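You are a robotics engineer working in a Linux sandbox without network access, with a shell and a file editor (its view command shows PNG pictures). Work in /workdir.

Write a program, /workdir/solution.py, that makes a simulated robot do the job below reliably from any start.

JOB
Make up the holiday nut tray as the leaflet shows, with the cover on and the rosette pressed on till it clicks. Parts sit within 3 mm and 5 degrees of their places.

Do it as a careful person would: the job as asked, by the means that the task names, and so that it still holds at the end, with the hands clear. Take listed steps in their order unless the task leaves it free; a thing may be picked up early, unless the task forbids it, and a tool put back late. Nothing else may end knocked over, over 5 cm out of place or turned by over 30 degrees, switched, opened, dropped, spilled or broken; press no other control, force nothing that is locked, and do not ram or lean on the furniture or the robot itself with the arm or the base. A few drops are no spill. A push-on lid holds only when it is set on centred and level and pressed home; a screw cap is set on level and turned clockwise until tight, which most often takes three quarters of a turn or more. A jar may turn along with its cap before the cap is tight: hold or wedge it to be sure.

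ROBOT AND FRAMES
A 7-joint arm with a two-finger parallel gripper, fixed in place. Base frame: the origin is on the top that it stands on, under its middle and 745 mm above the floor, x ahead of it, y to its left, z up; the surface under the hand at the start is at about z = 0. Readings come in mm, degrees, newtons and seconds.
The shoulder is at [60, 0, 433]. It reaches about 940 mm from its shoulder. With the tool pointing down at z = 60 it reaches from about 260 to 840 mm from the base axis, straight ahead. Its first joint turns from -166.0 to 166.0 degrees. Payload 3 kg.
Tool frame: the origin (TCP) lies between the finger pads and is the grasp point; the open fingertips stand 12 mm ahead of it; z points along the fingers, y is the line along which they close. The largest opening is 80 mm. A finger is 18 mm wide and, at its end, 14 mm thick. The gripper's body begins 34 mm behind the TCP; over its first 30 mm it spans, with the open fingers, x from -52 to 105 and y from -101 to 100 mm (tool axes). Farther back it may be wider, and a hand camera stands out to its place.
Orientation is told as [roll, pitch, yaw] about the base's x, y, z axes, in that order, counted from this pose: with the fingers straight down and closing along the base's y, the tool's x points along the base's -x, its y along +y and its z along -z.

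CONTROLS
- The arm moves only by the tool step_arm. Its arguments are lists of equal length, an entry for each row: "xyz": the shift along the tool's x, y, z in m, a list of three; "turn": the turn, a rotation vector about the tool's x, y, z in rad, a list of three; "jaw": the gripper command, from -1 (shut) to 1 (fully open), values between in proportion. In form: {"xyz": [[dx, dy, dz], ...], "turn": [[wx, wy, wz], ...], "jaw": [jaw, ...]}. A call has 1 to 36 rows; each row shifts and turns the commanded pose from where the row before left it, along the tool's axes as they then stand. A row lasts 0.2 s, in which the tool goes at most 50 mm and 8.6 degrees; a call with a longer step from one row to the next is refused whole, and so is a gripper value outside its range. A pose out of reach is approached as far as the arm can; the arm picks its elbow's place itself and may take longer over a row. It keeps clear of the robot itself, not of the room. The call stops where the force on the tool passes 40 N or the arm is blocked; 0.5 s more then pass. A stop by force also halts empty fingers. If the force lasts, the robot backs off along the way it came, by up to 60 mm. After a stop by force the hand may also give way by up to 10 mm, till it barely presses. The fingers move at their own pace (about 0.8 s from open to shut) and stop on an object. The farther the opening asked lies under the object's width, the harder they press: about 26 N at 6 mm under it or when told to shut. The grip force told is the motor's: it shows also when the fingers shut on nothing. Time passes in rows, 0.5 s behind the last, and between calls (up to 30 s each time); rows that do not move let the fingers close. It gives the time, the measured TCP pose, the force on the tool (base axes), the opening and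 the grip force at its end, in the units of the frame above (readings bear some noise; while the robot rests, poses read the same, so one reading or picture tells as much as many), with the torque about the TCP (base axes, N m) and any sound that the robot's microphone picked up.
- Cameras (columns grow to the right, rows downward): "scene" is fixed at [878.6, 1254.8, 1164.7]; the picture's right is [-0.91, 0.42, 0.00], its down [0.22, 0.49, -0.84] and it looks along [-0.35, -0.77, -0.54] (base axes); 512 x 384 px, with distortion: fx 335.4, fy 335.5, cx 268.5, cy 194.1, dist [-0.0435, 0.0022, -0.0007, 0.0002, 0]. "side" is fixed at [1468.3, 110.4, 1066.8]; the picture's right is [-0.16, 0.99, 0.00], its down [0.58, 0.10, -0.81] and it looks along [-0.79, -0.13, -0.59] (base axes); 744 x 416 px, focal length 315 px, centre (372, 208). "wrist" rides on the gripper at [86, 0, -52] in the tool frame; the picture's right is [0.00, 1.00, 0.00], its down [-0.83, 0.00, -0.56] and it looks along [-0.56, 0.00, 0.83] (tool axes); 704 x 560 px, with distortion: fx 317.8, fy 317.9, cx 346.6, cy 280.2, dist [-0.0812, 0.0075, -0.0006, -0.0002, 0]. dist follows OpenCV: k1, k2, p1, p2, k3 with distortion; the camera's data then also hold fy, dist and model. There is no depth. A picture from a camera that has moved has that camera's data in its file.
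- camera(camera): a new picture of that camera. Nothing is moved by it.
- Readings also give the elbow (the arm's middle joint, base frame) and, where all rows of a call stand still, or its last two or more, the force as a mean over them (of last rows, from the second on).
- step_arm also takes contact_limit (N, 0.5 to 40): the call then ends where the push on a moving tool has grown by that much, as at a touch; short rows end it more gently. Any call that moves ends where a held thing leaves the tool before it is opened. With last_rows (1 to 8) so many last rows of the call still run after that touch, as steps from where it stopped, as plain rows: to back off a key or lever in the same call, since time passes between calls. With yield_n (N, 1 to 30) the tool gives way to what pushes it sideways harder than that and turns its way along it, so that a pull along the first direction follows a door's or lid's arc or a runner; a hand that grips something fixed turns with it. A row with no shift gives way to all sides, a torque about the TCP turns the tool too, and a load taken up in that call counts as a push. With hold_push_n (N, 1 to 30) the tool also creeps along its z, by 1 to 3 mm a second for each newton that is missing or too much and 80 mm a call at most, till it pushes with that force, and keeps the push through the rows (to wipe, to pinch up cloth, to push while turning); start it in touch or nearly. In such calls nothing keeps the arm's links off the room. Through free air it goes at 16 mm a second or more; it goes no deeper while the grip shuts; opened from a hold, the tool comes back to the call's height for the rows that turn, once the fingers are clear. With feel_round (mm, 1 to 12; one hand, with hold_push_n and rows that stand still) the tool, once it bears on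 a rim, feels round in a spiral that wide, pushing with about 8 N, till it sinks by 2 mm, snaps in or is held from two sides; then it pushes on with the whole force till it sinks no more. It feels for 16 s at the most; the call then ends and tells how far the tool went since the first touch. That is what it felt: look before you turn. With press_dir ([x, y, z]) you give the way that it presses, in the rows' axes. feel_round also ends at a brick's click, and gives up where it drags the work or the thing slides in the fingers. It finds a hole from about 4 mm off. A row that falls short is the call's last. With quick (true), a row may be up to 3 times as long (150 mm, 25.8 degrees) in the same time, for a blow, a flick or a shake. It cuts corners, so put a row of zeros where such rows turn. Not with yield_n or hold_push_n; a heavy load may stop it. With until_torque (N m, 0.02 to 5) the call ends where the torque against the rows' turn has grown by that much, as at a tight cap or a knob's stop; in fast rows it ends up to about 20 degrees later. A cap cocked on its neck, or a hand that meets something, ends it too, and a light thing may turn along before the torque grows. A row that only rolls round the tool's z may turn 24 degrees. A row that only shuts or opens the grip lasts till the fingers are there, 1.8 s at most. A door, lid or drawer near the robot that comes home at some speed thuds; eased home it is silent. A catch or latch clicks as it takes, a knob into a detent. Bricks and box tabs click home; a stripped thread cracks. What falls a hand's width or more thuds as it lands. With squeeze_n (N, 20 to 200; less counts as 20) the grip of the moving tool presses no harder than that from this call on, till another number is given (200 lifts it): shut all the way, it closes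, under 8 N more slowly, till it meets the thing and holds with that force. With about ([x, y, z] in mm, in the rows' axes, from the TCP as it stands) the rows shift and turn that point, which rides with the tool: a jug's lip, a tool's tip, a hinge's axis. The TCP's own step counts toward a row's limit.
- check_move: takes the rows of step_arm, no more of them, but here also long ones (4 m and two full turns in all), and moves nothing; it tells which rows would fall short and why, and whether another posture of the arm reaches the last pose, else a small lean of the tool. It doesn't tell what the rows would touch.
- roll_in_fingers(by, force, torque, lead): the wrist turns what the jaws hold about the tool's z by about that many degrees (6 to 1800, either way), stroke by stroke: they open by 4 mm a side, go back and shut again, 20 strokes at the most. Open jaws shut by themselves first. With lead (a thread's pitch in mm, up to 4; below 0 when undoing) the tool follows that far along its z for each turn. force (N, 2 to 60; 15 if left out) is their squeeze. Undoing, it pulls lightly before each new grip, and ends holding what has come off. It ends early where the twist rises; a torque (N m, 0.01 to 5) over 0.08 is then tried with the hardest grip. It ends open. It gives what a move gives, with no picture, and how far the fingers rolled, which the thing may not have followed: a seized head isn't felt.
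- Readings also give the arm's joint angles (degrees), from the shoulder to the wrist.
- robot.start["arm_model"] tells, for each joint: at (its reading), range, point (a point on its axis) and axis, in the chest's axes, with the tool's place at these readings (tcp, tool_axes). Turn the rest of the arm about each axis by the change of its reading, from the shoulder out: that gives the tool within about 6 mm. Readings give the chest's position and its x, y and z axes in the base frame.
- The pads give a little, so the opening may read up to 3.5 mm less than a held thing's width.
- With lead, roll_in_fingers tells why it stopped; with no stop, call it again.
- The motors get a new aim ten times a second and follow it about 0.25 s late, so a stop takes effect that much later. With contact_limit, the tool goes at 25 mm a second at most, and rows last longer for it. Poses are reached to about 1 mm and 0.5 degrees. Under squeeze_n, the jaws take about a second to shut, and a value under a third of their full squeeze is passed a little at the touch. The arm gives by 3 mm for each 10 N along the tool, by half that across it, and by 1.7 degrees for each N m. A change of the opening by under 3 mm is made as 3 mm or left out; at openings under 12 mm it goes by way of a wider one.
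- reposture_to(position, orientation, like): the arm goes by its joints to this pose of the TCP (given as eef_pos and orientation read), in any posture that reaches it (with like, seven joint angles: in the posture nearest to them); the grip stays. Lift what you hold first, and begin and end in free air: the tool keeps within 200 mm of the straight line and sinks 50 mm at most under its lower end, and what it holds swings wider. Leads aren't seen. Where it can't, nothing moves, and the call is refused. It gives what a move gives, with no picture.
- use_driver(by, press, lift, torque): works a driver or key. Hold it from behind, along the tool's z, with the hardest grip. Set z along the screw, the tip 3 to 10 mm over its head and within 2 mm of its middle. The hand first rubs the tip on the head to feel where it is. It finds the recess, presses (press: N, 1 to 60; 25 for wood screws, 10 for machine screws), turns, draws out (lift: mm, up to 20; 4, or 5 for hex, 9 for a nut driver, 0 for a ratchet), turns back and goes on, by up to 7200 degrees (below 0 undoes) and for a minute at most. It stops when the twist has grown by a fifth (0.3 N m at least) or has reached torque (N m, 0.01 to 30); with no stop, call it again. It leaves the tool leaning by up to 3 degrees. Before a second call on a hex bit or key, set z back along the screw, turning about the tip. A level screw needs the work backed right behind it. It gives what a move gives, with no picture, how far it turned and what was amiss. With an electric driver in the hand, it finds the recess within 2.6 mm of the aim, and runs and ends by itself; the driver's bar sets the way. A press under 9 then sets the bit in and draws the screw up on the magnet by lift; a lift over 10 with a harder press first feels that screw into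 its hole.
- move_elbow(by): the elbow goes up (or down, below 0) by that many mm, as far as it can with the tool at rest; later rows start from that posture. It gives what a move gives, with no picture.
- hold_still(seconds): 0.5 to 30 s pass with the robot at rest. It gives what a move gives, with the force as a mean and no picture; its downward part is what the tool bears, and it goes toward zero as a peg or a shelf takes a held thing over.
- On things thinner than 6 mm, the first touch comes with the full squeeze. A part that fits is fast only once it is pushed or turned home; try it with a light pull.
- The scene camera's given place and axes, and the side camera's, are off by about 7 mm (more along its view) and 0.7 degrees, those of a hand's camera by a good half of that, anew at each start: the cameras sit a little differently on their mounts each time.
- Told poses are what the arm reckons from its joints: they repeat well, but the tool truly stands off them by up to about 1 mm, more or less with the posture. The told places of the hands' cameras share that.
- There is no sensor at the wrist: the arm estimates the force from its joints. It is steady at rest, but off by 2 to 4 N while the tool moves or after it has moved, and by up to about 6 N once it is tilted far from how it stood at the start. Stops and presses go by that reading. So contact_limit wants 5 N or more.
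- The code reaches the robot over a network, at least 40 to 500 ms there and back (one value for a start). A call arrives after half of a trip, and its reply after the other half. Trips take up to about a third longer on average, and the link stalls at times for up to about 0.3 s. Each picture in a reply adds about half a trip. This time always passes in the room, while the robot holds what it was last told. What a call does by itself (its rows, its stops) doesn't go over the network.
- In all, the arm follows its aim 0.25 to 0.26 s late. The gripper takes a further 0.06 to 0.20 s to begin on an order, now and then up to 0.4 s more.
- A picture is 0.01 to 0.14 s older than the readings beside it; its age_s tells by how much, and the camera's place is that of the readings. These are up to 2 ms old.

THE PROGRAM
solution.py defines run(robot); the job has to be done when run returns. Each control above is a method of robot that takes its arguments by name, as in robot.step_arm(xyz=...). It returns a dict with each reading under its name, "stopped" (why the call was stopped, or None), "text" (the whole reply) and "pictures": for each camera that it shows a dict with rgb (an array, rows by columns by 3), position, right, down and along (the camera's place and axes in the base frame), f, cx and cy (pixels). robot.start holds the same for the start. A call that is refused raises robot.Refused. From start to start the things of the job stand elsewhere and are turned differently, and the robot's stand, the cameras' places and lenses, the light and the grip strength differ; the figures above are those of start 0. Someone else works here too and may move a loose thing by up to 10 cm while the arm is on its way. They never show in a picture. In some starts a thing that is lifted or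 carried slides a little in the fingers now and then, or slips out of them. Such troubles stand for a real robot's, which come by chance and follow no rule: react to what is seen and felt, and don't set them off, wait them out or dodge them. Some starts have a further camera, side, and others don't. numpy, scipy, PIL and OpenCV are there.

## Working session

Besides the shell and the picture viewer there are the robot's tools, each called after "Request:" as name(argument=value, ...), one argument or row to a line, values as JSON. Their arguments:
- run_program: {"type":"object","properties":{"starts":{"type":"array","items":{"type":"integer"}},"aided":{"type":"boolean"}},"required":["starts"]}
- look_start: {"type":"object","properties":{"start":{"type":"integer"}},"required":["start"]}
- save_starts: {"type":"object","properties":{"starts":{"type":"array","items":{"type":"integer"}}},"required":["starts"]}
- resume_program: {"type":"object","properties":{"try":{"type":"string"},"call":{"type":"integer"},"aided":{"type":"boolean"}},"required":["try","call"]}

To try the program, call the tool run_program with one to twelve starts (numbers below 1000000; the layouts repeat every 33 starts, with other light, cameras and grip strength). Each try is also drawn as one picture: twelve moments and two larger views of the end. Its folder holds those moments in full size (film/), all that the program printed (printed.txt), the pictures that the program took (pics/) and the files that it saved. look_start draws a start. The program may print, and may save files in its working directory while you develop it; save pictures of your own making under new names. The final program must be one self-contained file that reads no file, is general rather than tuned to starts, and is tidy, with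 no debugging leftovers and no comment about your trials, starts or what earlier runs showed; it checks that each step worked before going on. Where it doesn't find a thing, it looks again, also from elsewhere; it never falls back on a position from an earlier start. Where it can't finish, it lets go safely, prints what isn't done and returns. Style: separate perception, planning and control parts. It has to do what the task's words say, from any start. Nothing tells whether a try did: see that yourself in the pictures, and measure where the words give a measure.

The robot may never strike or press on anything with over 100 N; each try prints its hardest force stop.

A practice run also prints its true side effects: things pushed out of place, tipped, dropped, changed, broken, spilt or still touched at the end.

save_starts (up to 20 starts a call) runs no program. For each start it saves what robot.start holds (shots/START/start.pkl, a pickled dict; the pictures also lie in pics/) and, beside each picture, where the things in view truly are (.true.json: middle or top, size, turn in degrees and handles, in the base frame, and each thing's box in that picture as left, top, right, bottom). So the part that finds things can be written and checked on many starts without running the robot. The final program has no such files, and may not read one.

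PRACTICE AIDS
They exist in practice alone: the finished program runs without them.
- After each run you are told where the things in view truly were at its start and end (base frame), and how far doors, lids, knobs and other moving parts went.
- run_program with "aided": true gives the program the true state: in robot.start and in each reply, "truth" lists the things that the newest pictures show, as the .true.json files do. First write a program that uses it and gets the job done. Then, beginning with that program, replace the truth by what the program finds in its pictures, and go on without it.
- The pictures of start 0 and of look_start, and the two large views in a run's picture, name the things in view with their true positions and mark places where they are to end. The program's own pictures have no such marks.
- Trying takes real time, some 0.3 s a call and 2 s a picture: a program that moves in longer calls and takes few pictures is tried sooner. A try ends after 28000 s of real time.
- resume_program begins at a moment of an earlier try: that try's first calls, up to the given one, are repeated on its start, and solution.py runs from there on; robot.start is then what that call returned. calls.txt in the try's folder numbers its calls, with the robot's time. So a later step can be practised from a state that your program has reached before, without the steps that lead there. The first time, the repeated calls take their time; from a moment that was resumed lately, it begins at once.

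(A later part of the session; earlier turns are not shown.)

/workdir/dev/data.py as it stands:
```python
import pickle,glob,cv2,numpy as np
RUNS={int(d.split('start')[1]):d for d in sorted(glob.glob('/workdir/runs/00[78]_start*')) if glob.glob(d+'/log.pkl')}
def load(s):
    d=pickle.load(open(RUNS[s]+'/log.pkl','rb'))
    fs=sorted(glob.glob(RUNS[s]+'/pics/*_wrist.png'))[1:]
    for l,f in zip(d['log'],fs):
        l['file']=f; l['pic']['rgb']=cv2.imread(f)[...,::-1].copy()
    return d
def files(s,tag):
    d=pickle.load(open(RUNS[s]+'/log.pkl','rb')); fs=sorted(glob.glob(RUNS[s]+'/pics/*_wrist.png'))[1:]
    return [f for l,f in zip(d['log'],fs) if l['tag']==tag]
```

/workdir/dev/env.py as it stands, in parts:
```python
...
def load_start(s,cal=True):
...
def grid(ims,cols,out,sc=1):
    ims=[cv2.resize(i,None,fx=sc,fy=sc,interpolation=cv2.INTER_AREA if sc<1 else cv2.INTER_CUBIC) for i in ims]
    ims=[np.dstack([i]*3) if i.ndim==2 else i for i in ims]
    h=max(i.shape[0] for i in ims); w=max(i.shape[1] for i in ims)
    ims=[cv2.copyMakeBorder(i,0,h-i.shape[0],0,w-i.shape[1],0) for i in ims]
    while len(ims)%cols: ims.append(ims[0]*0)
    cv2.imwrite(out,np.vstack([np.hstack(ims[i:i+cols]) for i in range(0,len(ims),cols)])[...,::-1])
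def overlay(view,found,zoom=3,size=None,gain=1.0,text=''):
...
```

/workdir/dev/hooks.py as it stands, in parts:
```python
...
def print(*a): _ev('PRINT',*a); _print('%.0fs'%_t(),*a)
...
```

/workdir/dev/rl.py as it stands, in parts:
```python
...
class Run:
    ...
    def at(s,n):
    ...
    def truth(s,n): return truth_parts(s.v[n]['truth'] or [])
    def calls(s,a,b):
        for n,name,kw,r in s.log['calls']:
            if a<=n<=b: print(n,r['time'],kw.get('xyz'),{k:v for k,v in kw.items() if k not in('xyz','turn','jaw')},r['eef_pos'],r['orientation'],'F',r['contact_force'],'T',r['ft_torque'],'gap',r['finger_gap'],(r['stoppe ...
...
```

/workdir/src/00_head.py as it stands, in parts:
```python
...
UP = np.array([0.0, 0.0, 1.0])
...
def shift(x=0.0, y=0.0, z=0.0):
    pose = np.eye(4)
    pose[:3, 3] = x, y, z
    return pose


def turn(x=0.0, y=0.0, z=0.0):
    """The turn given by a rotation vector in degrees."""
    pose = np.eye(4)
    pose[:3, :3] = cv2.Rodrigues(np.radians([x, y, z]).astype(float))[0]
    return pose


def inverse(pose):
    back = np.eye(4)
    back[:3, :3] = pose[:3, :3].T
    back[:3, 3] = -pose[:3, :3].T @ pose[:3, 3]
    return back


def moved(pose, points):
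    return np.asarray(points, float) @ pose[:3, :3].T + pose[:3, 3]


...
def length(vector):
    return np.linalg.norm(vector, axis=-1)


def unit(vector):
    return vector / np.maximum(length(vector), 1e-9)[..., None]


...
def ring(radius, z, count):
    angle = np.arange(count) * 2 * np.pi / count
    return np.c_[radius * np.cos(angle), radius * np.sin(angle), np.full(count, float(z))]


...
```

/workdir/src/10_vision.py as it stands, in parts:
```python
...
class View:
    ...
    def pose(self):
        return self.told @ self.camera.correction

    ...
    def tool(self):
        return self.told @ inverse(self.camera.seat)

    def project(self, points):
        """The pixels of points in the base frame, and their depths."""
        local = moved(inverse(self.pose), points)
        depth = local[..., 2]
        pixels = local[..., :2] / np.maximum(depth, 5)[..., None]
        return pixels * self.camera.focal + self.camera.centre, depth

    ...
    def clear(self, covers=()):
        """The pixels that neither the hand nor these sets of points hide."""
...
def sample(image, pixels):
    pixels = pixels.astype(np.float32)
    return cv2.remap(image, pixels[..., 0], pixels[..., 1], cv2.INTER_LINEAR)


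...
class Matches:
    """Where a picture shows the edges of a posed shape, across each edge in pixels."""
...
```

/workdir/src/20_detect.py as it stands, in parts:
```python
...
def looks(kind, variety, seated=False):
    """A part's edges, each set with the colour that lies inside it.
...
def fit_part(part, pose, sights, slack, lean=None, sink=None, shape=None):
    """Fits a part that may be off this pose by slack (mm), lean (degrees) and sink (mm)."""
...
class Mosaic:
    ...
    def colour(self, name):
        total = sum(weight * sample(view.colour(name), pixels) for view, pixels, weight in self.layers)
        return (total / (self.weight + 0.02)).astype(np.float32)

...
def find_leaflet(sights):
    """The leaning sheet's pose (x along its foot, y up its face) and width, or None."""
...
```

```bash
cd /workdir && cat dev/env.py; cat ev; ls runs; W=210 ./ev 012_start0 640 800
```

```text
import sys,glob,time,os; sys.path[:0]=['/workdir/dev','/workdir']
import data, pickle
for _f in sorted(glob.glob('/workdir/src/*.py')): exec(compile(open(_f).read(),_f,'exec'))
np.set_printoptions(precision=2,suppress=True,linewidth=170)
COL={'hazelnut':'red','chickpea':'blue','pistachio':'green','raisin':'white','turkish':'purple'}
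def truth_parts(T):
    parts=[]
    for t in T:
        n=t['name']; k=n.split()[-1]
        if k not in ('tray','divider','cup','cover','rosette'): continue
        v=COL[n.split()[0]] if k=='cup' else n.split()[0] if k=='divider' else ''
        p=Part(k,v,np.eye(4)); c=t['centre']; p.pose=shift(c[0],c[1],c[2]-p.height/2)@turn(z=t['yaw']); p.tilt=t['tilt']; parts.append(p)
    return parts
def load_start(s,cal=True):
    d=data.load(s); st=pickle.load(open(f'/workdir/shots/{s}/start.pkl','rb'))
    r,p,y=st['orientation']
    cam=Camera(st['pictures']['wrist'],tool_pose(st['eef_pos'],y,p,r))
    views=[]
    for l in d['log']:
        v=View(cam,l['pic'],l['gap']); v.tag=l['tag']; v.file=l['file']; views.append(v)
    if cal and os.path.exists('/workdir/dev/cal.pkl'):
        cam.correction=pickle.load(open('/workdir/dev/cal.pkl','rb'))[s]; cam.calibrated=True
    return cam,views,truth_parts(d['truth'])
def grid(ims,cols,out,sc=1):
    ims=[cv2.resize(i,None,fx=sc,fy=sc,interpolation=cv2.INTER_AREA if sc<1 else cv2.INTER_CUBIC) for i in ims]
    ims=[np.dstack([i]*3) if i.ndim==2 else i for i in ims]
    h=max(i.shape[0] for i in ims); w=max(i.shape[1] for i in ims)
    ims=[cv2.copyMakeBorder(i,0,h-i.shape[0],0,w-i.shape[1],0) for i in ims]
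    while len(ims)%cols: ims.append(ims[0]*0)
    cv2.imwrite(out,np.vstack([np.hstack(ims[i:i+cols]) for i in range(0,len(ims),cols)])[...,::-1])
def overlay(view,found,zoom=3,size=None,gain=1.0,text=''):
    P=np.vstack([m.pixels for m in found]); c=(P.min(0)+P.max(0))/2
    size=size or int((P.max(0)-P.min(0)).max()+24)
    if zoom>20: zoom=zoom/size
    o=c-size/2
    M=np.array([[zoom,0,-o[0]*zoom],[0,zoom,-o[1]*zoom]])
    im=cv2.warpAffine(np.clip(view.rgb*gain,0,255).astype(np.uint8),M,(int(size*zoom),)*2,flags=cv2.INTER_CUBIC)
    for m in found:
        for p,h in zip(m.pixels,m.hits()):
            cv2.circle(im,tuple(np.round((p-o)*zoom*16).astype(int)),20,(0,255,255) if h>0.5 else (255,0,255),-1,cv2.LINE_AA,4)
    cv2.putText(im,text,(3,13),0,0.45,(255,255,255),1)
    return im
#!/bin/bash
# ev RUN t0 t1 [exclude]
awk -v a=$2 -v b=$3 '$1>=a && $1<=b' $(ls -d runs/*$1 | tail -1)/events.txt | grep -v -E "${4:-XXXX}" | sed 's/, /,/g; s/\.0\([],]\)/\1/g; s/-0\([],]\)/0\1/g; s/  */ /g; s/would fall short: row [0-9,]*/short/; s/ heard None//; s/stopped in //' | cut -c1-${W:-170}
003_start2
004_start0
005_start0
006_start6
007_start1
007_start19
008_start0
008_start14
008_start17
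008_start19
008_start2
008_start24
008_start25
008_start29
008_start31
008_start4
008_start7
008_start9
009_start0
010_start6
011_start6
012_start0
012_start14
012_start2
012_start24
 641.5 #381 hand cover q0.74 [0.72,0.67,0.84] slid [-0.3,-0.4,0,0.1,0.1,-0.4] doubt [0.2,0.1,0.1,0.1,0.1,0] err[0.3,-0.3,1.1] tilt 0.3/0 dyaw 0.0 gap 17.6
 641.5 #381 fit tray q0.74 [0.76,0.71] shown0.93 moved [0.7,-0.1,0.8,0,0,0] err[0,-0.5,0.1] tilt 0.0/0 dyaw -0.5
 641.5 #381 fit tray q0.74 [0.76,0.71] shown0.93 moved [0,0,0,0,0,0] err[0,-0.5,0.1] tilt 0.0/0 dyaw -0.5
 646.0 #384 stop row 5: contact [461.3,93.8,73.5] F [-0.8,-0.2,-0.2] gap 17.6
 653.5 #389 fit tray q0.91 [0.95,0.87] shown1.00 moved [0,0.3,-0.2,0,0,-0.1] err[0.2,-0.7,-0.1] tilt 0.0/0 dyaw -0.5
 653.5 #389 SITS cover True q0.96 [0.97,0,0.95] shown0.63 [0.6,-0.3,-0.1,0.2,0.1,0.1] err[0,-0.6,-0.7] tilt 0.3/0 dyaw -0.5
 653.5 #390 plan rosette cost28 [227,14,21,-24,-1,1] -> [412,13,88,29,0,0] 66
 663.6 #393 fit rosette q0.75 [0.75] shown1.00 moved [3.1,0.8,-0.9,1,-2,0] err[2.1,0.1,-2] tilt 3.1/0
 663.6 #394 plan rosette cost26 [229,14,20,-4,-3,1] -> [412,13,88,29,0,0] 66
 667.1 #396 stop row 12: contact [281.2,56.2,21.4] F [-0.8,0.3,-0.3] gap 65.6
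 678.0 #401 hand rosette q0.89 [0.89] slid [3.4,0.1,-1.4,-0.5,-1.1,0] doubt [0.7,0.2,0.4,0.7,1,0] err[3.7,0.7,-2.1] tilt 1.3/3 gap 40.0
 678.0 #401 fit cover q0.77 [0.8,0,0.73] shown0.22 moved [1.5,0.1,-0.1,0,-0.3,0] err[0.9,0.3,-0.8] tilt 0.3/0 dyaw -0.5
 681.2 #404 stop row 12: contact [458.6,93.6,93.6] F [-1.3,-1.1,-1.8] gap 39.7
 684.4 #404 PRINT Step 15: the rosette caught on the way into its place.
 687.3 #408 hand rosette q0.87 [0.87] slid [0.2,-0.9,1.4,-1.8,-1.3,0] doubt [0.6,0.3,0.4,0.9,1.3,0] err[4.8,0.8,-2.2] tilt 1.5/5 gap 39.7
 687.3 #408 fit cover q0.76 [0.8,0,0.71] shown0.23 moved [0,-0.5,0.1,-0.1,0.2,0.1] err[1.3,0.1,-0.7] tilt 0.1/0 dyaw -0.4
 690.5 #411 stop row 12: contact [459,93.8,92.5] F [-0.8,0.7,2.3] gap 39.7
 693.8 #411 PRINT Step 15: the rosette caught on the way into its place.
 696.7 #415 hand rosette q0.82 [0.82] slid [-0.9,-0.3,1.6,-1.3,1.6,0] doubt [0.7,0.3,0.4,1.1,1.6,0] err[3.5,0.7,-1] tilt 1.9/6 gap 39.7
 696.7 #415 fit cover q0.77 [0.82,0,0.72] shown0.23 moved [0,0.2,0.4,0,0,0] err[1.2,0.2,-0.3] tilt 0.1/0 dyaw -0.4
 698.9 #417 stop row 11: contact [460,93.5,92.2] F [-1.8,0.2,0.7] gap 39.7
 702.0 #417 PRINT Step 15: the rosette caught on the way into its place.
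 705.1 #421 hand rosette q0.77 [0.77] slid [-0.1,-0.1,0,-0.5,0.6,0] doubt [0.7,0.3,0.4,1,1.7,0] err[3.9,0.9,-1.4] tilt 1.2/4 gap 39.7
 705.1 #421 fit cover q0.76 [0.78,0,0.74] shown0.21 moved [0.1,0.2,-0.3,0.1,0,-0.1] err[1.2,0.4,-0.5] tilt 0.2/0 dyaw -0.5
 708.3 #424 stop row 11: contact [460.1,94.6,92] F [-1.5,0,-0.5] gap 39.7
 711.4 #424 PRINT Step 15: the rosette caught on the way into its place.
 714.3 #428 hand rosette q0.83 [0.83] slid [0.2,-0.1,0,-1.7,-2.1,0] doubt [0.7,0.2,0.4,0.9,1.2,0] err[4.4,0.8,-1.5] tilt 2.5/3 gap 39.7
 714.3 #428 fit cover q0.76 [0.75,0,0.77] shown0.19 moved [-0.2,-0.1,0,0.3,0,0] err[1.2,0.1,-0.6] tilt 0.4/0 dyaw -0.5
 714.3 #428 recognise cover False 1 [462.2,94.4,47.5] err[1.2,0.4,-0.5] tilt 0.2/0 dyaw -0.5
 714.3 #428 PRINT The cover is not where it was; looking for it.
 728.8 #434 recognise cover False 2 [462.2,94.4,47.5] err[1.2,0.4,-0.5] tilt 0.2/0 dyaw -0.5
 737.0 #437 recognise cover False 3 [462.2,94.4,47.5] err[1.2,0.4,-0.5] tilt 0.2/0 dyaw -0.5
 737.0 #437 PRINT Step 15: the cover was not found.
 745.5 #441 hand rosette q0.84 [0.84] slid [0.2,-0.5,-1.3,-2.3,-0.5,0] doubt [0.7,0.3,0.4,1,1.7,0] err[2.7,-2.1,-1.8] tilt 2.3/6 gap 39.4
 745.5 #441 fit cover q0.81 [0,0,0.81] shown0.22 moved [-0.5,-1.2,0.1,0,0,0] err[1.7,-0.9,-0.4] tilt 0.2/0 dyaw -0.5
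 747.4 #443 stop row 11: contact [461.2,94.7,93.2] F [-0.9,1.2,-0.5] gap 39.4
 750.5 #443 PRINT Step 15: the rosette caught on the way into its place.
 753.4 #447 hand rosette q0.79 [0.79] slid [0.2,0.5,0.1,-0.6,-0.3,0] doubt [0.6,0.2,0.4,0.8,1.1,0] err[3.2,-1.6,-2.1] tilt 0.9/4 gap 39.4
 753.4 #447 fit cover q0.77 [0,0,0.77] shown0.22 moved [0.4,0.2,0.1,0,0.1,0] err[1.8,-0.5,-0.3] tilt 0.3/0 dyaw -0.5
 755.5 #449 stop row 11: contact [461.3,94.6,93.1] F [-2.5,0.5,1.5] gap 39.4
 758.6 #449 PRINT Step 15: the rosette caught on the way into its place.
 761.6 #453 hand rosette q0.84 [0.84] slid [0,0,0,-0.1,-0.1,0] doubt [0.6,0.2,0.4,0.8,1.1,0] err[3.4,-2.4,-1.7] tilt 0.6/4 gap 39.4
 761.6 #453 fit cover q0.79 [0,0,0.79] shown0.22 moved [-0.3,0.1,0.2,0,0.1,0] err[1.6,-0.6,-0.2] tilt 0.3/0 dyaw -0.5
 763.7 #455 stop row 12: contact [460.3,94.7,92.9] F [0.1,0.7,1.2] gap 39.4
 766.9 #455 PRINT Step 15: the rosette caught on the way into its place.
 768.1 #456 PRINT Stopping: the rosette could not be put in its place.
 771.8 #459 stop row 16: contact [278.6,54.8,26.2] F [0.1,0.9,-1] gap 39.4
 783.1 #462 PRINT Not done: rosette.
```

```bash
cd /workdir/dev && cat > t_r1.py <<'E'
from rl import *
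R=Run('012_start0')
ims=[]
for n in (393,401):
    v,sc,e=R.at(n)
    p=[p for p in sc.parts if p.kind=='rosette'][0]
    print([t for t in R.v[n]['truth'] if 'ros' in t['name']])
    T=[t for t in R.truth(n) if t.kind=='rosette'][0]
    f=[Matches(v,v.clear(),looks('rosette','')[0][0],T.pose,'red',0.5)]
    ims.append(overlay(v,f,500,gain=1.3))
    ims.append(overlay(v,[Matches(v,v.clear()*0+1,looks('rosette','')[0][0],T.pose,'red',0.5)],500,gain=1.3))
v,sc,e=R.at(401)
grid(ims[::2]+[v.rgb[100:600,150:650]],3,'../pics/m.png')
E
rm -f ../pics/m.png; python3 t_r1.py
```

```text
[{'name': 'rosette', 'centre': [280.0, 57.0, 19.0], 'size': [42.0, 42.0, 22.0], 'yaw': -135.0, 'tilt': 0, 'foot_top_z': [8.0, 30.0]}]
[{'name': 'rosette', 'centre': [460.0, 94.0, 108.0], 'size': [42.0, 42.0, 22.0], 'yaw': -133.0, 'tilt': 3, 'foot_top_z': [95.0, 120.0]}]
```

View /workdir/pics/m.png

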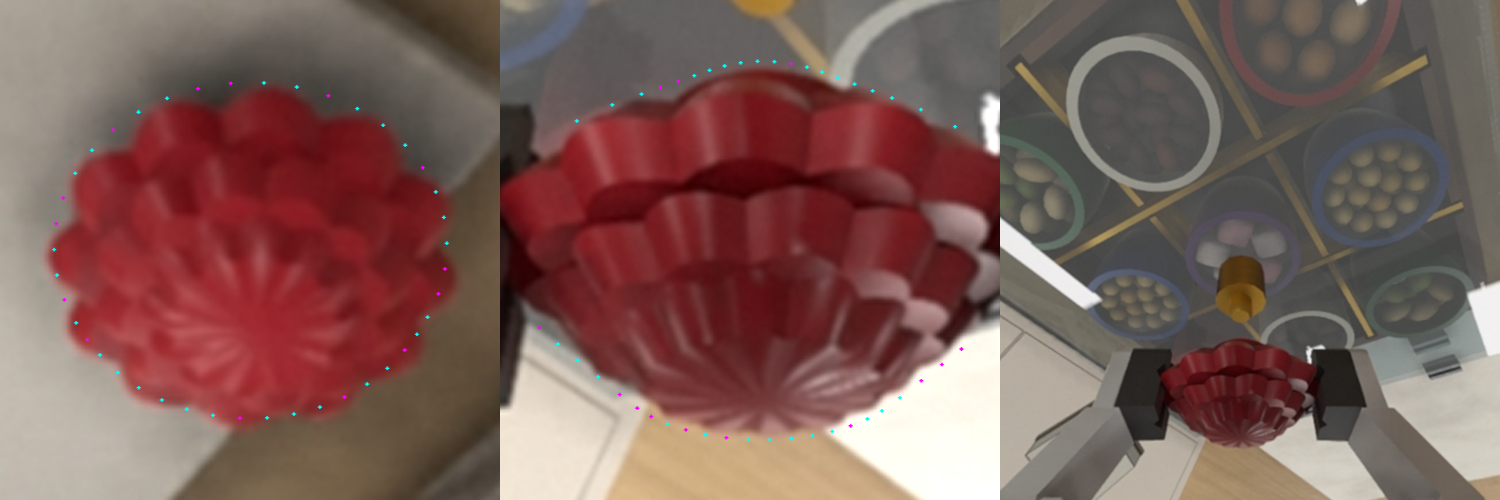

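```bash
cd /workdir/dev && cat data.py | head -30; cat > t_r2.py <<'E'
from rl import *
D=[]
R=Run('012_start0')
for n in (393,401,408,415,421,428,441,447,453):
    v,sc,e=R.at(n); T=[t for t in R.truth(n) if t.kind=='rosette'][0]; D.append((v,T,'h%d'%n))
ims=[]
for s in (0,1,2,4,7,9,14,17,19,24,25,29,31):
    cam,views,T=load_start(s); T=[t for t in T if t.kind=='rosette'][0]
    for v in views:
        if v.tag.startswith('ros'):
            print(s,v.tag,T.middle,T.tilt,length(v.pose[:3,3]-T.middle).round())
            D.append((v,T,'s%d'%s))
            px,_=v.project(T.middle); x,y=px.astype(int); ims.append(cv2.resize(v.rgb[max(0,y-60):y+60,max(0,x-60):x+60],(300,300),interpolation=cv2.INTER_CUBIC))
pickle.dump([(dict(rgb=v.rgb),T.pose,T.tilt,tag) for v,T,tag in D[:0]],open('/tmp/x.pkl','wb'))
grid(ims,5,'../pics/m.png')
E
rm -f ../pics/m.png; python3 t_r2.py
```

```text
import pickle,glob,cv2,numpy as np
RUNS={int(d.split('start')[1]):d for d in sorted(glob.glob('/workdir/runs/00[78]_start*')) if glob.glob(d+'/log.pkl')}
def load(s):
    d=pickle.load(open(RUNS[s]+'/log.pkl','rb'))
    fs=sorted(glob.glob(RUNS[s]+'/pics/*_wrist.png'))[1:]
    for l,f in zip(d['log'],fs):
        l['file']=f; l['pic']['rgb']=cv2.imread(f)[...,::-1].copy()
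    return d
def files(s,tag):
    d=pickle.load(open(RUNS[s]+'/log.pkl','rb')); fs=sorted(glob.glob(RUNS[s]+'/pics/*_wrist.png'))[1:]
    return [f for l,f in zip(d['log'],fs) if l['tag']==tag]
0 ros [280.  57.  19.] 0 155.0
0 ros [280.  57.  19.] 0 177.0
1 ros [ 221. -132.   19.] 0 172.0
1 ros [ 221. -132.   19.] 0 194.0
2 ros [ 185. -243.   19.] 0 162.0
2 ros [ 185. -243.   19.] 0 184.0
4 ros [258.  14.  11.] 0 167.0
4 ros [258.  14.  11.] 0 189.0
7 ros [ 210. -231.   19.] 0 170.0
7 ros [ 210. -231.   19.] 0 191.0
9 ros [254.  64.  19.] 0 184.0
14 ros [  36. -231.   19.] 0 162.0
14 ros [  36. -231.   19.] 0 183.0
17 ros [246.   8.  14.] 29 183.0
19 ros [   2. -236.   14.] 31 186.0
24 ros [233.  64.  14.] 35 166.0
24 ros [233.  64.  14.] 35 189.0
25 ros [ 210. -131.   19.] 0 159.0
25 ros [ 210. -131.   19.] 0 180.0
29 ros [268. -29.  19.] 0 165.0
29 ros [268. -29.  19.] 0 187.0
31 ros [ 157. -193.   19.] 0 165.0
31 ros [ 157. -193.   19.] 0 185.0
```

View /workdir/pics/m.png

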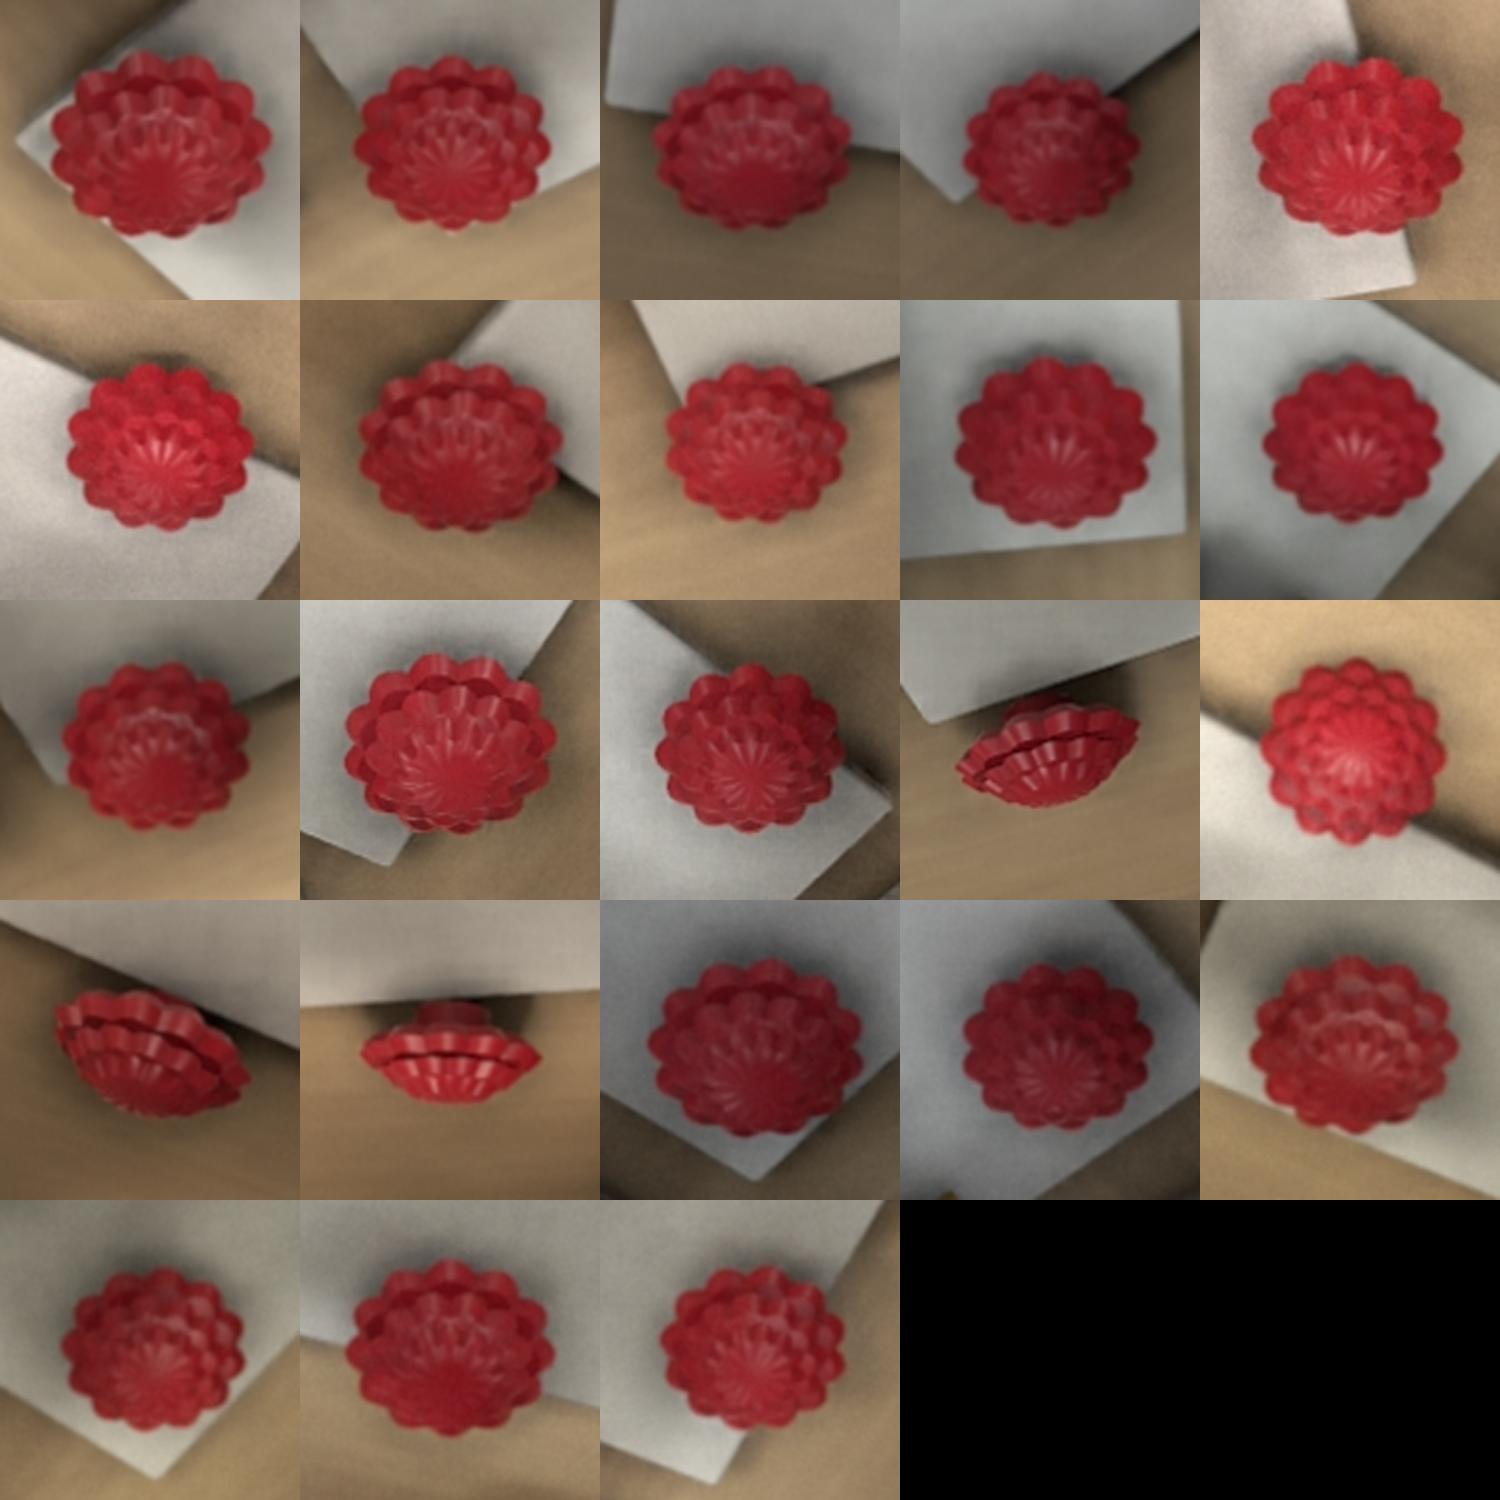

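```bash
cd /workdir/dev && cat > t_r3.py <<'E'
from rl import *
from scipy.optimize import least_squares
D=[]
R=Run('012_start0')
for n in (393,401,408,415,421,428,441,447,453):
    v,sc,e=R.at(n); T=[t for t in R.truth(n) if t.kind=='rosette'][0]; D.append((v,T,'h%d'%n))
for s in (0,1,2,4,7,9,14,17,19,24,25,29,31):
    cam,views,T=load_start(s); T=[t for t in T if t.kind=='rosette'][0]
    D+=[(v,T,'s%d'%s) for v in views if v.tag.startswith('ros')]
out=[]
for v,T,tag in D:
    px,d=v.project(T.middle); k=v.camera.focal/d
    red=v.colour('red'); clear=v.clear()
    m=(red>0.5).astype(np.uint8); n,lab=cv2.connectedComponents(m); m=(lab==lab[int(px[1]),int(px[0])]); m=ndimage.binary_fill_holes(m)
    ang=np.radians(np.arange(0,360,2.)); dirs=np.c_[np.cos(ang),np.sin(ang)]; st=np.arange(0,30*k,0.25)
    L=px+dirs[:,None]*st[None,:,None]
    inside=sample(m.astype(np.float32),L)>0.5; idx=inside.shape[1]-1-inside[:,::-1].argmax(1)
    rgb=sample(v.smooth,L); sharp=length(ndimage.gaussian_filter1d(rgb,3,axis=1,order=1))
    w=np.clip(idx[:,None]+np.arange(-6,7),0,len(st)-1); idx=w[np.arange(len(idx)),sharp[np.arange(len(idx))[:,None],w].argmax(1)]
    P=px+dirs*st[idx][:,None]; ok=(sample(clear,(P+dirs*3)[None])[0]>0)
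    tl=np.zeros(3)
    if T.tilt>15:
        best=max((fit_part(T,shift(*T.middle)@turn(z=a)@turn(y=T.tilt)@shift(z=-11),[(v,clear)],2.5,lean=5,sink=1) for a in range(0,360,30)),key=lambda f:f.quality)
        tl=np.cross(UP,best.pose[:3,2]); tl=unit(tl)*T.tilt
    out.append(dict(pose=v.pose,f=v.camera.focal,c=v.camera.centre,P=P[ok],mid=T.middle,tilt=T.tilt,tl=tl,tag=tag,k=k))
pickle.dump(out,open('/tmp/ros.pkl','wb'))
E
python3 t_r3.py; cat > t_r4.py <<'E'
from env import *
from scipy.optimize import least_squares
from scipy.sparse import lil_matrix
D=pickle.load(open('/tmp/ros.pkl','rb'))
def sd(P,pts):
    h=cv2.convexHull(pts.astype(np.float32),returnPoints=False)[:,0]; H=pts[h]; e=np.roll(H,-1,0)-H; n=unit(np.c_[e[:,1],-e[:,0]]); n*=np.sign(((H-H.mean(0))*n).sum(1))[:,None]
    return ((P[:,None]-H[None])*n[None]).sum(2).max(1)
def res(x):
    r0,r1,z1,r2,z2,r3,z3,r4,r5,z5=x[:10]; out=[]
    head=np.vstack([ring(r,z,48) for r,z in ((r1,z1),(r2,z2),(r3,z3),(r5,z5),(r4,22))]); stem=np.vstack([ring(r0,0,24),ring(r0,9,24)])
    for i,d in enumerate(D):
        q=x[10+5*i:15+5*i]; pose=shift(*(d['mid']+q[:3]))@turn(*(d['tl']+[q[3],q[4],0]))@shift(z=-11)
        def pr(p): l=moved(inverse(d['pose'])@pose,p); return l[:,:2]/l[:,2:]*d['f']+d['c']
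        e=np.minimum(sd(d['P'],pr(head)),sd(d['P'],pr(stem)))/d['k']
        out+=[np.clip(e,-3,3)/2.5,q[:3]/0.6,q[3:]/(0.3 if d['tilt']==0 else 4)]
    return np.concatenate(out)
x0=np.r_[9,20,10,19.5,13,16,17,4,11,20,np.zeros(5*len(D))]
r=least_squares(res,x0,diff_step=None,x_scale=1,max_nfev=15)
print(r.x[:10]); 
for i,d in enumerate(D): print(d['tag'],r.x[10+5*i:15+5*i])
print(np.sqrt(np.mean(r.fun**2))*2.5)
E
time python3 t_r4.py
```

```text
[ 7.98  9.6  14.56 20.82 11.15 13.92 16.94  2.92  8.04 20.38]
h393 [0.72 0.13 0.3  0.   0.03]
h401 [ 0.06 -0.42 -0.28 -2.21  0.35]
h408 [ 0.36 -0.5   0.17 -4.51  0.25]
h415 [ 0.37 -0.08  0.5  -4.66 -0.15]
h421 [ 0.3  -0.14  0.28 -3.75 -0.46]
h428 [ 0.39 -0.37  0.32 -3.47 -1.1 ]
h441 [ 0.24  0.24 -0.46 -0.75  3.59]
h447 [ 0.49  0.62 -0.6   1.47  1.95]
h453 [ 0.39  0.01 -0.14  1.83  2.48]
s0 [ 0.36 -1.12 -0.18 -0.01  0.  ]
s0 [ 0.2  -0.57 -0.27 -0.   -0.  ]
s1 [ 0.09  0.24  0.09 -0.02 -0.  ]
s1 [ 0.58  0.16  0.18 -0.02  0.  ]
s2 [-0.82  0.28  0.04  0.    0.01]
s2 [-0.38  1.06  0.09  0.01 -0.01]
s4 [ 0.09 -1.18 -0.08 -0.02  0.  ]
s4 [-0.3  -0.85 -0.29 -0.   -0.  ]
s7 [-0.51 -0.51 -0.33  0.    0.  ]
s7 [-0.6  -0.33 -0.35  0.   -0.01]
s9 [-0.62 -0.3  -0.05 -0.01  0.  ]
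s14 [ 0.33 -0.71 -0.3  -0.01 -0.  ]
s14 [ 0.34 -0.61  0.22 -0.   -0.  ]
s17 [0.57 0.07 0.22 4.67 1.09]
s19 [-0.18  0.43 -0.08  1.06  0.15]
s24 [-0.06  0.57  0.36  3.01  2.78]
s24 [0.19 0.51 0.54 5.83 3.21]
s25 [-0.66 -0.36  0.1   0.    0.  ]
s25 [-0.82  0.59 -0.05  0.    0.01]
s29 [ 0.12 -0.13 -0.12 -0.   -0.01]
s29 [-0.1   0.24  0.04 -0.02 -0.  ]
s31 [ 0.16  0.2   0.06 -0.01 -0.  ]
s31 [ 0.22  0.19  0.08 -0.01  0.02]
0.8198272684138403
real	0m29.026s
user	0m31.074s
sys	0m0.105s
```

```bash
cd /workdir/dev && cat > t_r5.py <<'E'
from env import *
from scipy.optimize import least_squares
D=pickle.load(open('/tmp/ros.pkl','rb'))
def sd(P,pts):
    h=cv2.convexHull(pts.astype(np.float32),returnPoints=False)[:,0]; H=pts[h]; e=np.roll(H,-1,0)-H; n=unit(np.c_[e[:,1],-e[:,0]]); n*=np.sign(((H-H.mean(0))*n).sum(1))[:,None]
    return ((P[:,None]-H[None])*n[None]).sum(2).max(1)
def res(x):
    r0,r1,z1,z2,r3,z3,r4,r5,z5,_=x[:10]; out=[]
    head=np.vstack([ring(r,z,48) for r,z in ((r1,z1),(r1,z2),(r3,z3),(r5,z5),(r4,22))]); stem=np.vstack([ring(r0,0,24),ring(r0,9,24)])
    for i,d in enumerate(D):
        q=x[10+5*i:15+5*i]; pose=shift(*(d['mid']+q[:3]))@turn(*(d['tl']+[q[3],q[4],0]))@shift(z=-11)
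        def pr(p): l=moved(inverse(d['pose'])@pose,p); return l[:,:2]/l[:,2:]*d['f']+d['c']
        e=np.minimum(sd(d['P'],pr(head)),sd(d['P'],pr(stem)))/d['k']
        out+=[np.clip(e,-3,3)/2.5,q[:3]/0.6,q[3:]/(0.3 if d['tilt']==0 else 4)]
    return np.concatenate(out+[[(z2-z1-3.5)*3,(z3-17)*3,(z5-20.5)*3]])
x0=np.r_[8,20,9.5,13,15,17,3,8,20.5,0,np.zeros(5*len(D))]
r=least_squares(res,x0,x_scale=1,max_nfev=12)
print(r.x[:10]); 
for i,d in enumerate(D[:9]): print(d['tag'],r.x[10+5*i:15+5*i])
print(np.sqrt(np.mean(r.fun**2))*2.5)
E
time python3 t_r5.py
cat > t_r6.py <<'E'
from rl import *
R=Run('012_start0')
for n in (401,408,415,421,428,441,447,453):
    v,sc,e=R.at(n); T=[t for t in R.truth(n) if t.kind=='rosette'][0]; print(n,moved(inverse(v.tool),T.middle),T.tilt, v.tool[:3,3])
R.calls(394,405)
E
python3 t_r6.py
```

```text
[   8.05   20.46   10.09   12.11   13.79   17.03    3.04    7.95   20.5  1042.66]
h393 [0.68 0.13 0.2  0.01 0.06]
h401 [ 0.13 -0.41 -0.23 -2.49  2.25]
h408 [ 0.42 -0.48  0.22 -4.83  2.15]
h415 [ 0.43 -0.06  0.55 -5.    1.71]
h421 [ 0.36 -0.13  0.33 -3.98  1.37]
h428 [ 0.45 -0.35  0.37 -3.74  0.77]
h441 [ 0.29  0.2  -0.4   0.65  4.79]
h447 [ 0.53  0.58 -0.55  2.9   3.16]
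h453 [ 0.45 -0.03 -0.08  3.23  3.7 ]
0.8530457150262193
401 [0.82 0.34 2.33] 3 [460.87  93.84 110.33]
408 [2.24 0.51 0.65] 5 [459.31  92.97 110.57]
415 [ 1.59 -0.11  0.52] 6 [459.56  93.43 109.45]
421 [ 2.18 -0.07 -0.03] 4 [460.11  93.54 107.92]
428 [ 2.42  0.25 -0.04] 3 [460.42  93.28 107.93]
441 [ 1.21 -0.63  1.  ] 6 [461.24  95.43 108.  ]
447 [ 1.18 -1.03  0.52] 4 [461.52  94.74 109.59]
453 [ 1.67 -0.49  0.99] 4 [460.42  94.96 109.94]
395 667.1 5 {} [279.6, 54.8, 71.0] [1.1, -2.9, 9.9] F [-0.1, 0.1, -1.5] T [0.18, 0.18, 0.25] gap 65.6  
396 670.5 12 {'contact_limit': 7} [281.2, 56.2, 21.4] [1.0, -2.9, 10.0] F [-0.8, 0.3, -0.3] T [0.05, -0.07, 0.17] gap 65.6 stopped in row 12: the force on the tool changed by as much  
397 672.5 1 {} [281.1, 56.1, 21.5] [1.0, -2.9, 9.9] F [-0.8, -0.2, -1.3] T [0.1, -0.07, 0.15] gap 40.0  
398 674.7 7 {} [281.5, 56.7, 76.9] [1.0, -2.9, 9.9] F [-0.5, 0.3, 0.2] T [0.09, 0.14, 0.08] gap 40.0  
400 678.0 10 {} [460.7, 93.8, 110.3] [0.0, -0.1, 12.4] F [-1.7, -0.7, -1.2] T [0.12, -0.13, 0.26] gap 40.0  
402 680.1 3 {'contact_limit': 8} [459.0, 93.9, 100.5] [0.7, 0.9, 12.9] F [-0.3, -0.1, -0.1] T [-0.05, 0.02, 0.16] gap 40.0  
403 681.2 1 {} [458.5, 93.3, 100.6] [0.7, 0.9, 12.4] F [-0.3, -0.2, -0.5] T [0.14, 0.11, 0.05] gap 40.0  
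404 684.4 15 {'contact_limit': 30} [458.6, 93.6, 93.6] [0.8, 0.6, 12.5] F [-1.3, -1.1, -1.8] T [0.41, -0.11, 0.2] gap 39.7 stopped in row 12: the force on the tool changed by as much  
405 685.6 2 {} [458.6, 93.2, 102.9] [1.1, 1.0, 12.5] F [0.2, -0.3, -2.2] T [0.4, 0.2, -0.12] gap 39.7  
real	0m23.975s
user	0m25.742s
sys	0m0.124s
```

```bash
cd /workdir && W=190 ./ev 012_start2 335 400; cat runs/012_start2/printed.txt | tail -22; ls runs/012_start2; cd dev; cat > t_c1.py <<'E'
from rl import *
R=Run('012_start2')
ns=[n for n in R.v]
for n in ns:
    T=[t for t in (R.v[n]['truth'] or []) if 'hazel' in t['name']]
    if 185<n<240: print(n,R.v[n]['pose'][:3,3].round(),[(t['centre'],t['tilt'],t['yaw']) for t in T])
E
python3 t_c1.py
```

```text
 342.2 #208 fit tray q0.93 [0.93] shown0.77 moved [0,0.2,-0.5,0,0,0] err[0.2,0.2,-0.1] tilt 0.0/0 dyaw 0.0
 342.2 #208 SITS short divider True q0.94 [0.94] shown0.78 [0,0,0.5,0,0,0] err[1,-0.4,0.4] tilt 0.0/0 dyaw 0.0
 342.2 #209 plan red cup cost20 [388,48,45,42,2,1] -> [344,-16,51,38,0,0] 72
 347.5 #212 fit red cup q0.87 [0.92,0.82] shown1.00 moved [-0.1,2.1,-0.2,2.7,-1.3,0] err[0.4,1.2,-0.6] tilt 1.0/0
 347.5 #213 plan red cup cost20 [388,49,44,41,-1,0] -> [344,-16,51,38,0,0] 72
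 357.7 #219 stop row 13: the held thing left the tool [415.2,2.3,98.1] F [0.4,-0.5,-1] gap 0.0
 360.8 #219 PRINT Step 5: the red cup slipped out of the fingers.
 362.2 #221 plan red cup cost30 [355,0,46,-41,-10,0] -> [344,-16,52,-42,-10,0] 72
 367.8 #224 fit red cup q0.12 [0.08,0.16] shown0.56 moved [-4.9,-2,-0.3,-2.9,4.7,-0.1] err[-18.5,-36.3,3.6] tilt 5.5/81
 367.8 #224 recognise red cup False 1 [415.4,2.6,27] err[-16.6,-33.4,4] tilt 0.0/81
 367.8 #224 PRINT The red cup is not where it was; looking for it.
 380.1 #230 recognise red cup False 2 [415.4,2.6,27] err[-16.6,-33.4,4] tilt 0.0/81
 384.9 #233 recognise red cup False 3 [415.4,2.6,27] err[-16.6,-33.4,4] tilt 0.0/81
361s Step 5: the red cup slipped out of the fingers.
368s The red cup is not where it was; looking for it.
416s Step 5: the red cup was not found.
425s The red cup is not where it was; looking for it.
469s Step 5: the red cup was not found.
478s The red cup is not where it was; looking for it.
522s Step 5: the red cup was not found.
531s The red cup is not where it was; looking for it.
576s Step 5: the red cup was not found.
584s The red cup is not where it was; looking for it.
628s Step 5: the red cup was not found.
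637s The red cup is not where it was; looking for it.
681s Step 5: the red cup was not found.
690s The red cup is not where it was; looking for it.
734s Step 5: the red cup was not found.
737s Stopping: the red cup could not be put in its place.
738s Not done: red cup, blue cup, green cup, white cup, purple cup, white cup, green cup, blue cup, red cup, cover, rosette.

calls 536 pics 142 cpu 423
calls.txt
events.txt
film
film.png
log.pkl
pics
printed.txt
solution.py
186 [346. -51. 179.] [([316.0, 290.0, 27.0], 0, -90.0), ([88.0, 246.0, 19.0], 0, -109.0)]
190 [ 351. -250.  139.] [([316.0, 290.0, 27.0], 0, -90.0), ([88.0, 246.0, 19.0], 0, -109.0)]
198 [284. -62.  84.] [([316.0, 290.0, 27.0], 0, -90.0), ([88.0, 246.0, 19.0], 0, -109.0)]
208 [312. -48. 176.] [([316.0, 290.0, 27.0], 0, -90.0), ([88.0, 246.0, 19.0], 0, -109.0)]
212 [320. 294. 128.] [([316.0, 290.0, 27.0], 0, -90.0), ([88.0, 246.0, 19.0], 0, -109.0)]
224 [404.  12. 130.] [([432.0, 36.0, 23.0], 81, -84.0), ([88.0, 246.0, 19.0], 0, -109.0)]
227 [434.   4. 276.] [([432.0, 36.0, 23.0], 81, -84.0), ([88.0, 246.0, 19.0], 0, -109.0)]
230 [408. -16. 277.] [([432.0, 36.0, 23.0], 81, -84.0), ([88.0, 246.0, 19.0], 0, -109.0)]
233 [404.  18. 276.] [([432.0, 36.0, 23.0], 81, -84.0), ([88.0, 246.0, 19.0], 0, -109.0)]
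237 [395. 398. 400.] [([432.0, 36.0, 23.0], 81, -84.0), ([88.0, 246.0, 19.0], 0, -109.0)]
```

```bash
cd /workdir/dev && cat > t_c2.py <<'E'
from rl import *
R=Run('012_start2')
ims=[R.at(n)[0].rgb[48:-48,48:-48] for n in (224,227,230,233)]
grid(ims,2,'../pics/m.png')
print([t for t in R.v[224]['truth'] if 'hazel' in t['name']])
E
rm -f ../pics/m.png; python3 t_c2.py
```

```text
[{'name': 'hazelnut cup', 'centre': [432.0, 36.0, 23.0], 'size': [48.0, 48.0, 38.0], 'yaw': -84.0, 'tilt': 81, 'foot_top_z': [-7.0, 53.0]}, {'name': 'hazelnut cup', 'centre': [88.0, 246.0, 19.0], 'size': [48.0, 48.0, 38.0], 'yaw': -109.0, 'tilt': 0, 'foot_top_z': [0.0, 38.0]}]
```

View /workdir/pics/m.png

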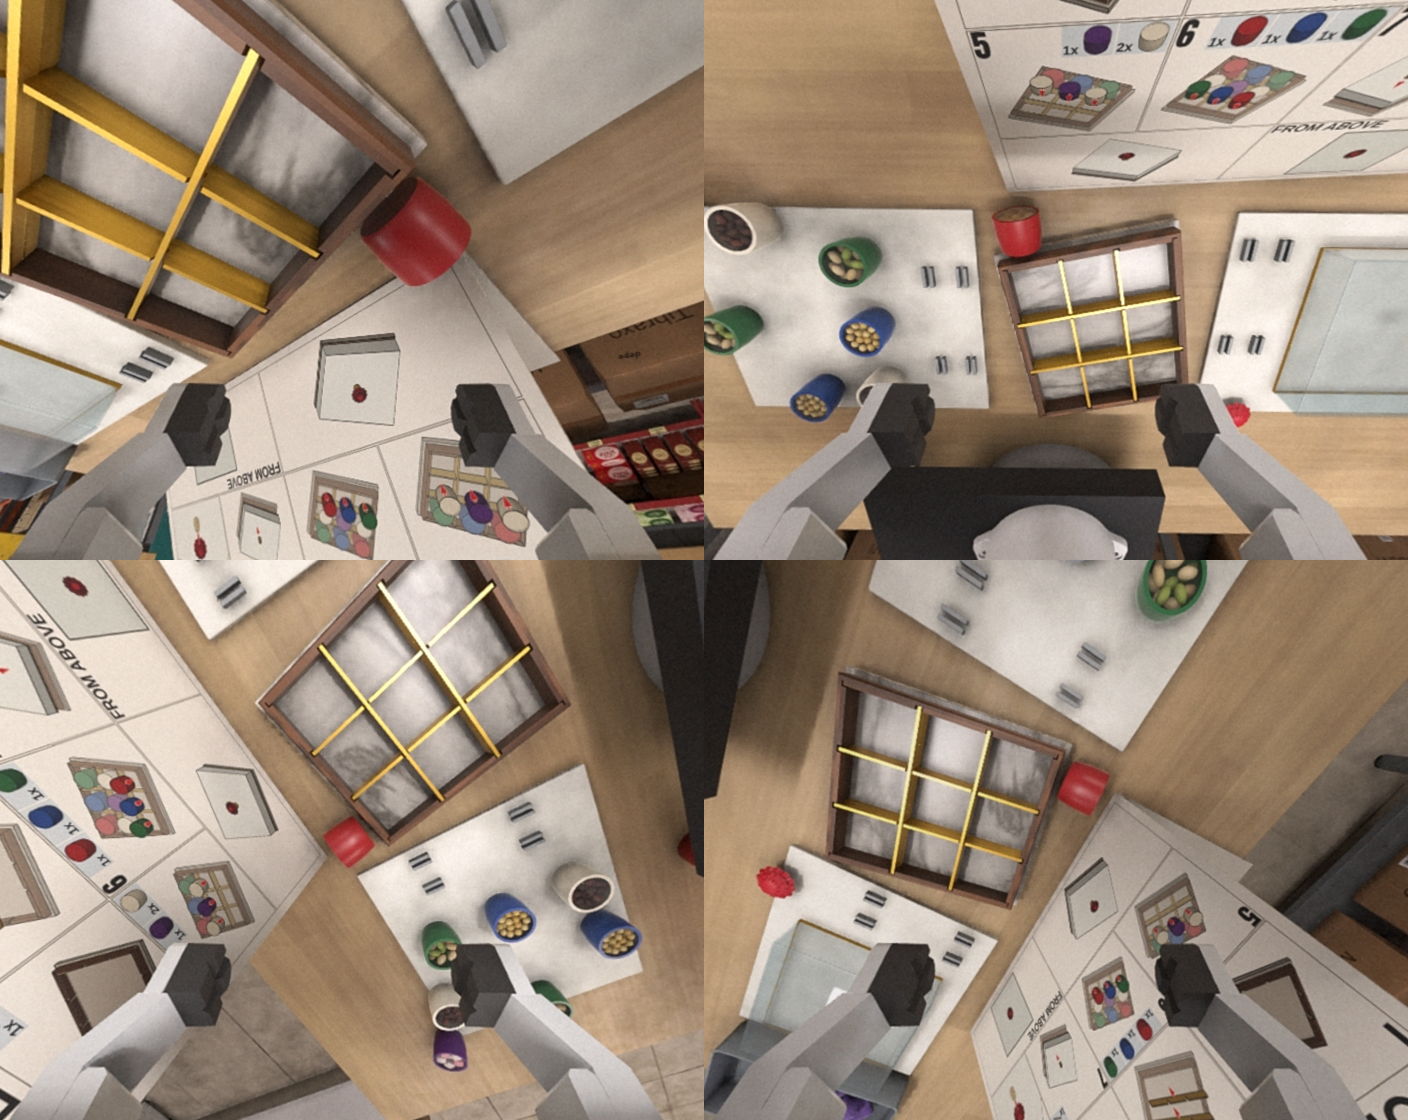

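```bash
cd /workdir && ls shots | tr '\n' ' '; ls shots/3 shots/3/pics; python3 -c "
import json;d=json.load(open('shots/3/pics/'+[f for f in __import__('os').listdir('shots/3/pics') if 'scene.true' in f][0]));print(type(d)); 
print(d.keys() if isinstance(d,dict) else ''); L=d if isinstance(d,list) else d[list(d)[0]]
for t in L[:30]: print(str(t)[:170])"
cd dev; cat > t_l1.py <<'E'
from env import *
ims=[]
for s in (0,1,2,4,7,9,14,17,19,24,25,29,31):
    cam,views,T=load_start(s)
    sv=[v for v in views if v.tag=='survey']; L=find_leaflet([(v,v.clear()) for v in sv])
    u,w=np.meshgrid(np.arange(-230,230,1.0),np.arange(305,0,-1.0)); P=moved(L[0],np.dstack([u,w,0*u]))
    best=np.zeros(u.shape); im=np.zeros(u.shape+(3,),np.uint8)
    for v in views:
        px,d=v.project(P); ray=unit(v.pose[:3,3]-P); wt=sample(v.clear(),px)*(d>20)*np.abs(ray@L[0][:3,2])/length(v.pose[:3,3]-P)
        m=wt>best; im[m]=sample(v.rgb,px)[m]; best=np.maximum(best,wt)
    cv2.putText(im,str(s),(3,20),0,0.7,(255,0,0),2); ims.append(im)
grid(ims,4,'../pics/m.png')
E
rm -f ../pics/m.png; python3 t_l1.py
```

```text
0 1 10 11 12 13 14 15 16 17 18 19 2 20 21 22 23 24 25 26 27 28 29 3 30 31 32 4 5 6 7 8 9 shots/3:
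pics
start.pkl

shots/3/pics:
000_scene.json
000_scene.png
000_scene.true.json
000_side.json
000_side.png
000_side.true.json
000_wrist.json
000_wrist.png
000_wrist.true.json
<class 'dict'>
dict_keys(['time_s', 'things'])Traceback (most recent call last):
  File "<string>", line 4, in <module>
    for t in L[:30]: print(str(t)[:170])
             ~^^^^^
TypeError: 'float' object is not subscriptable
```

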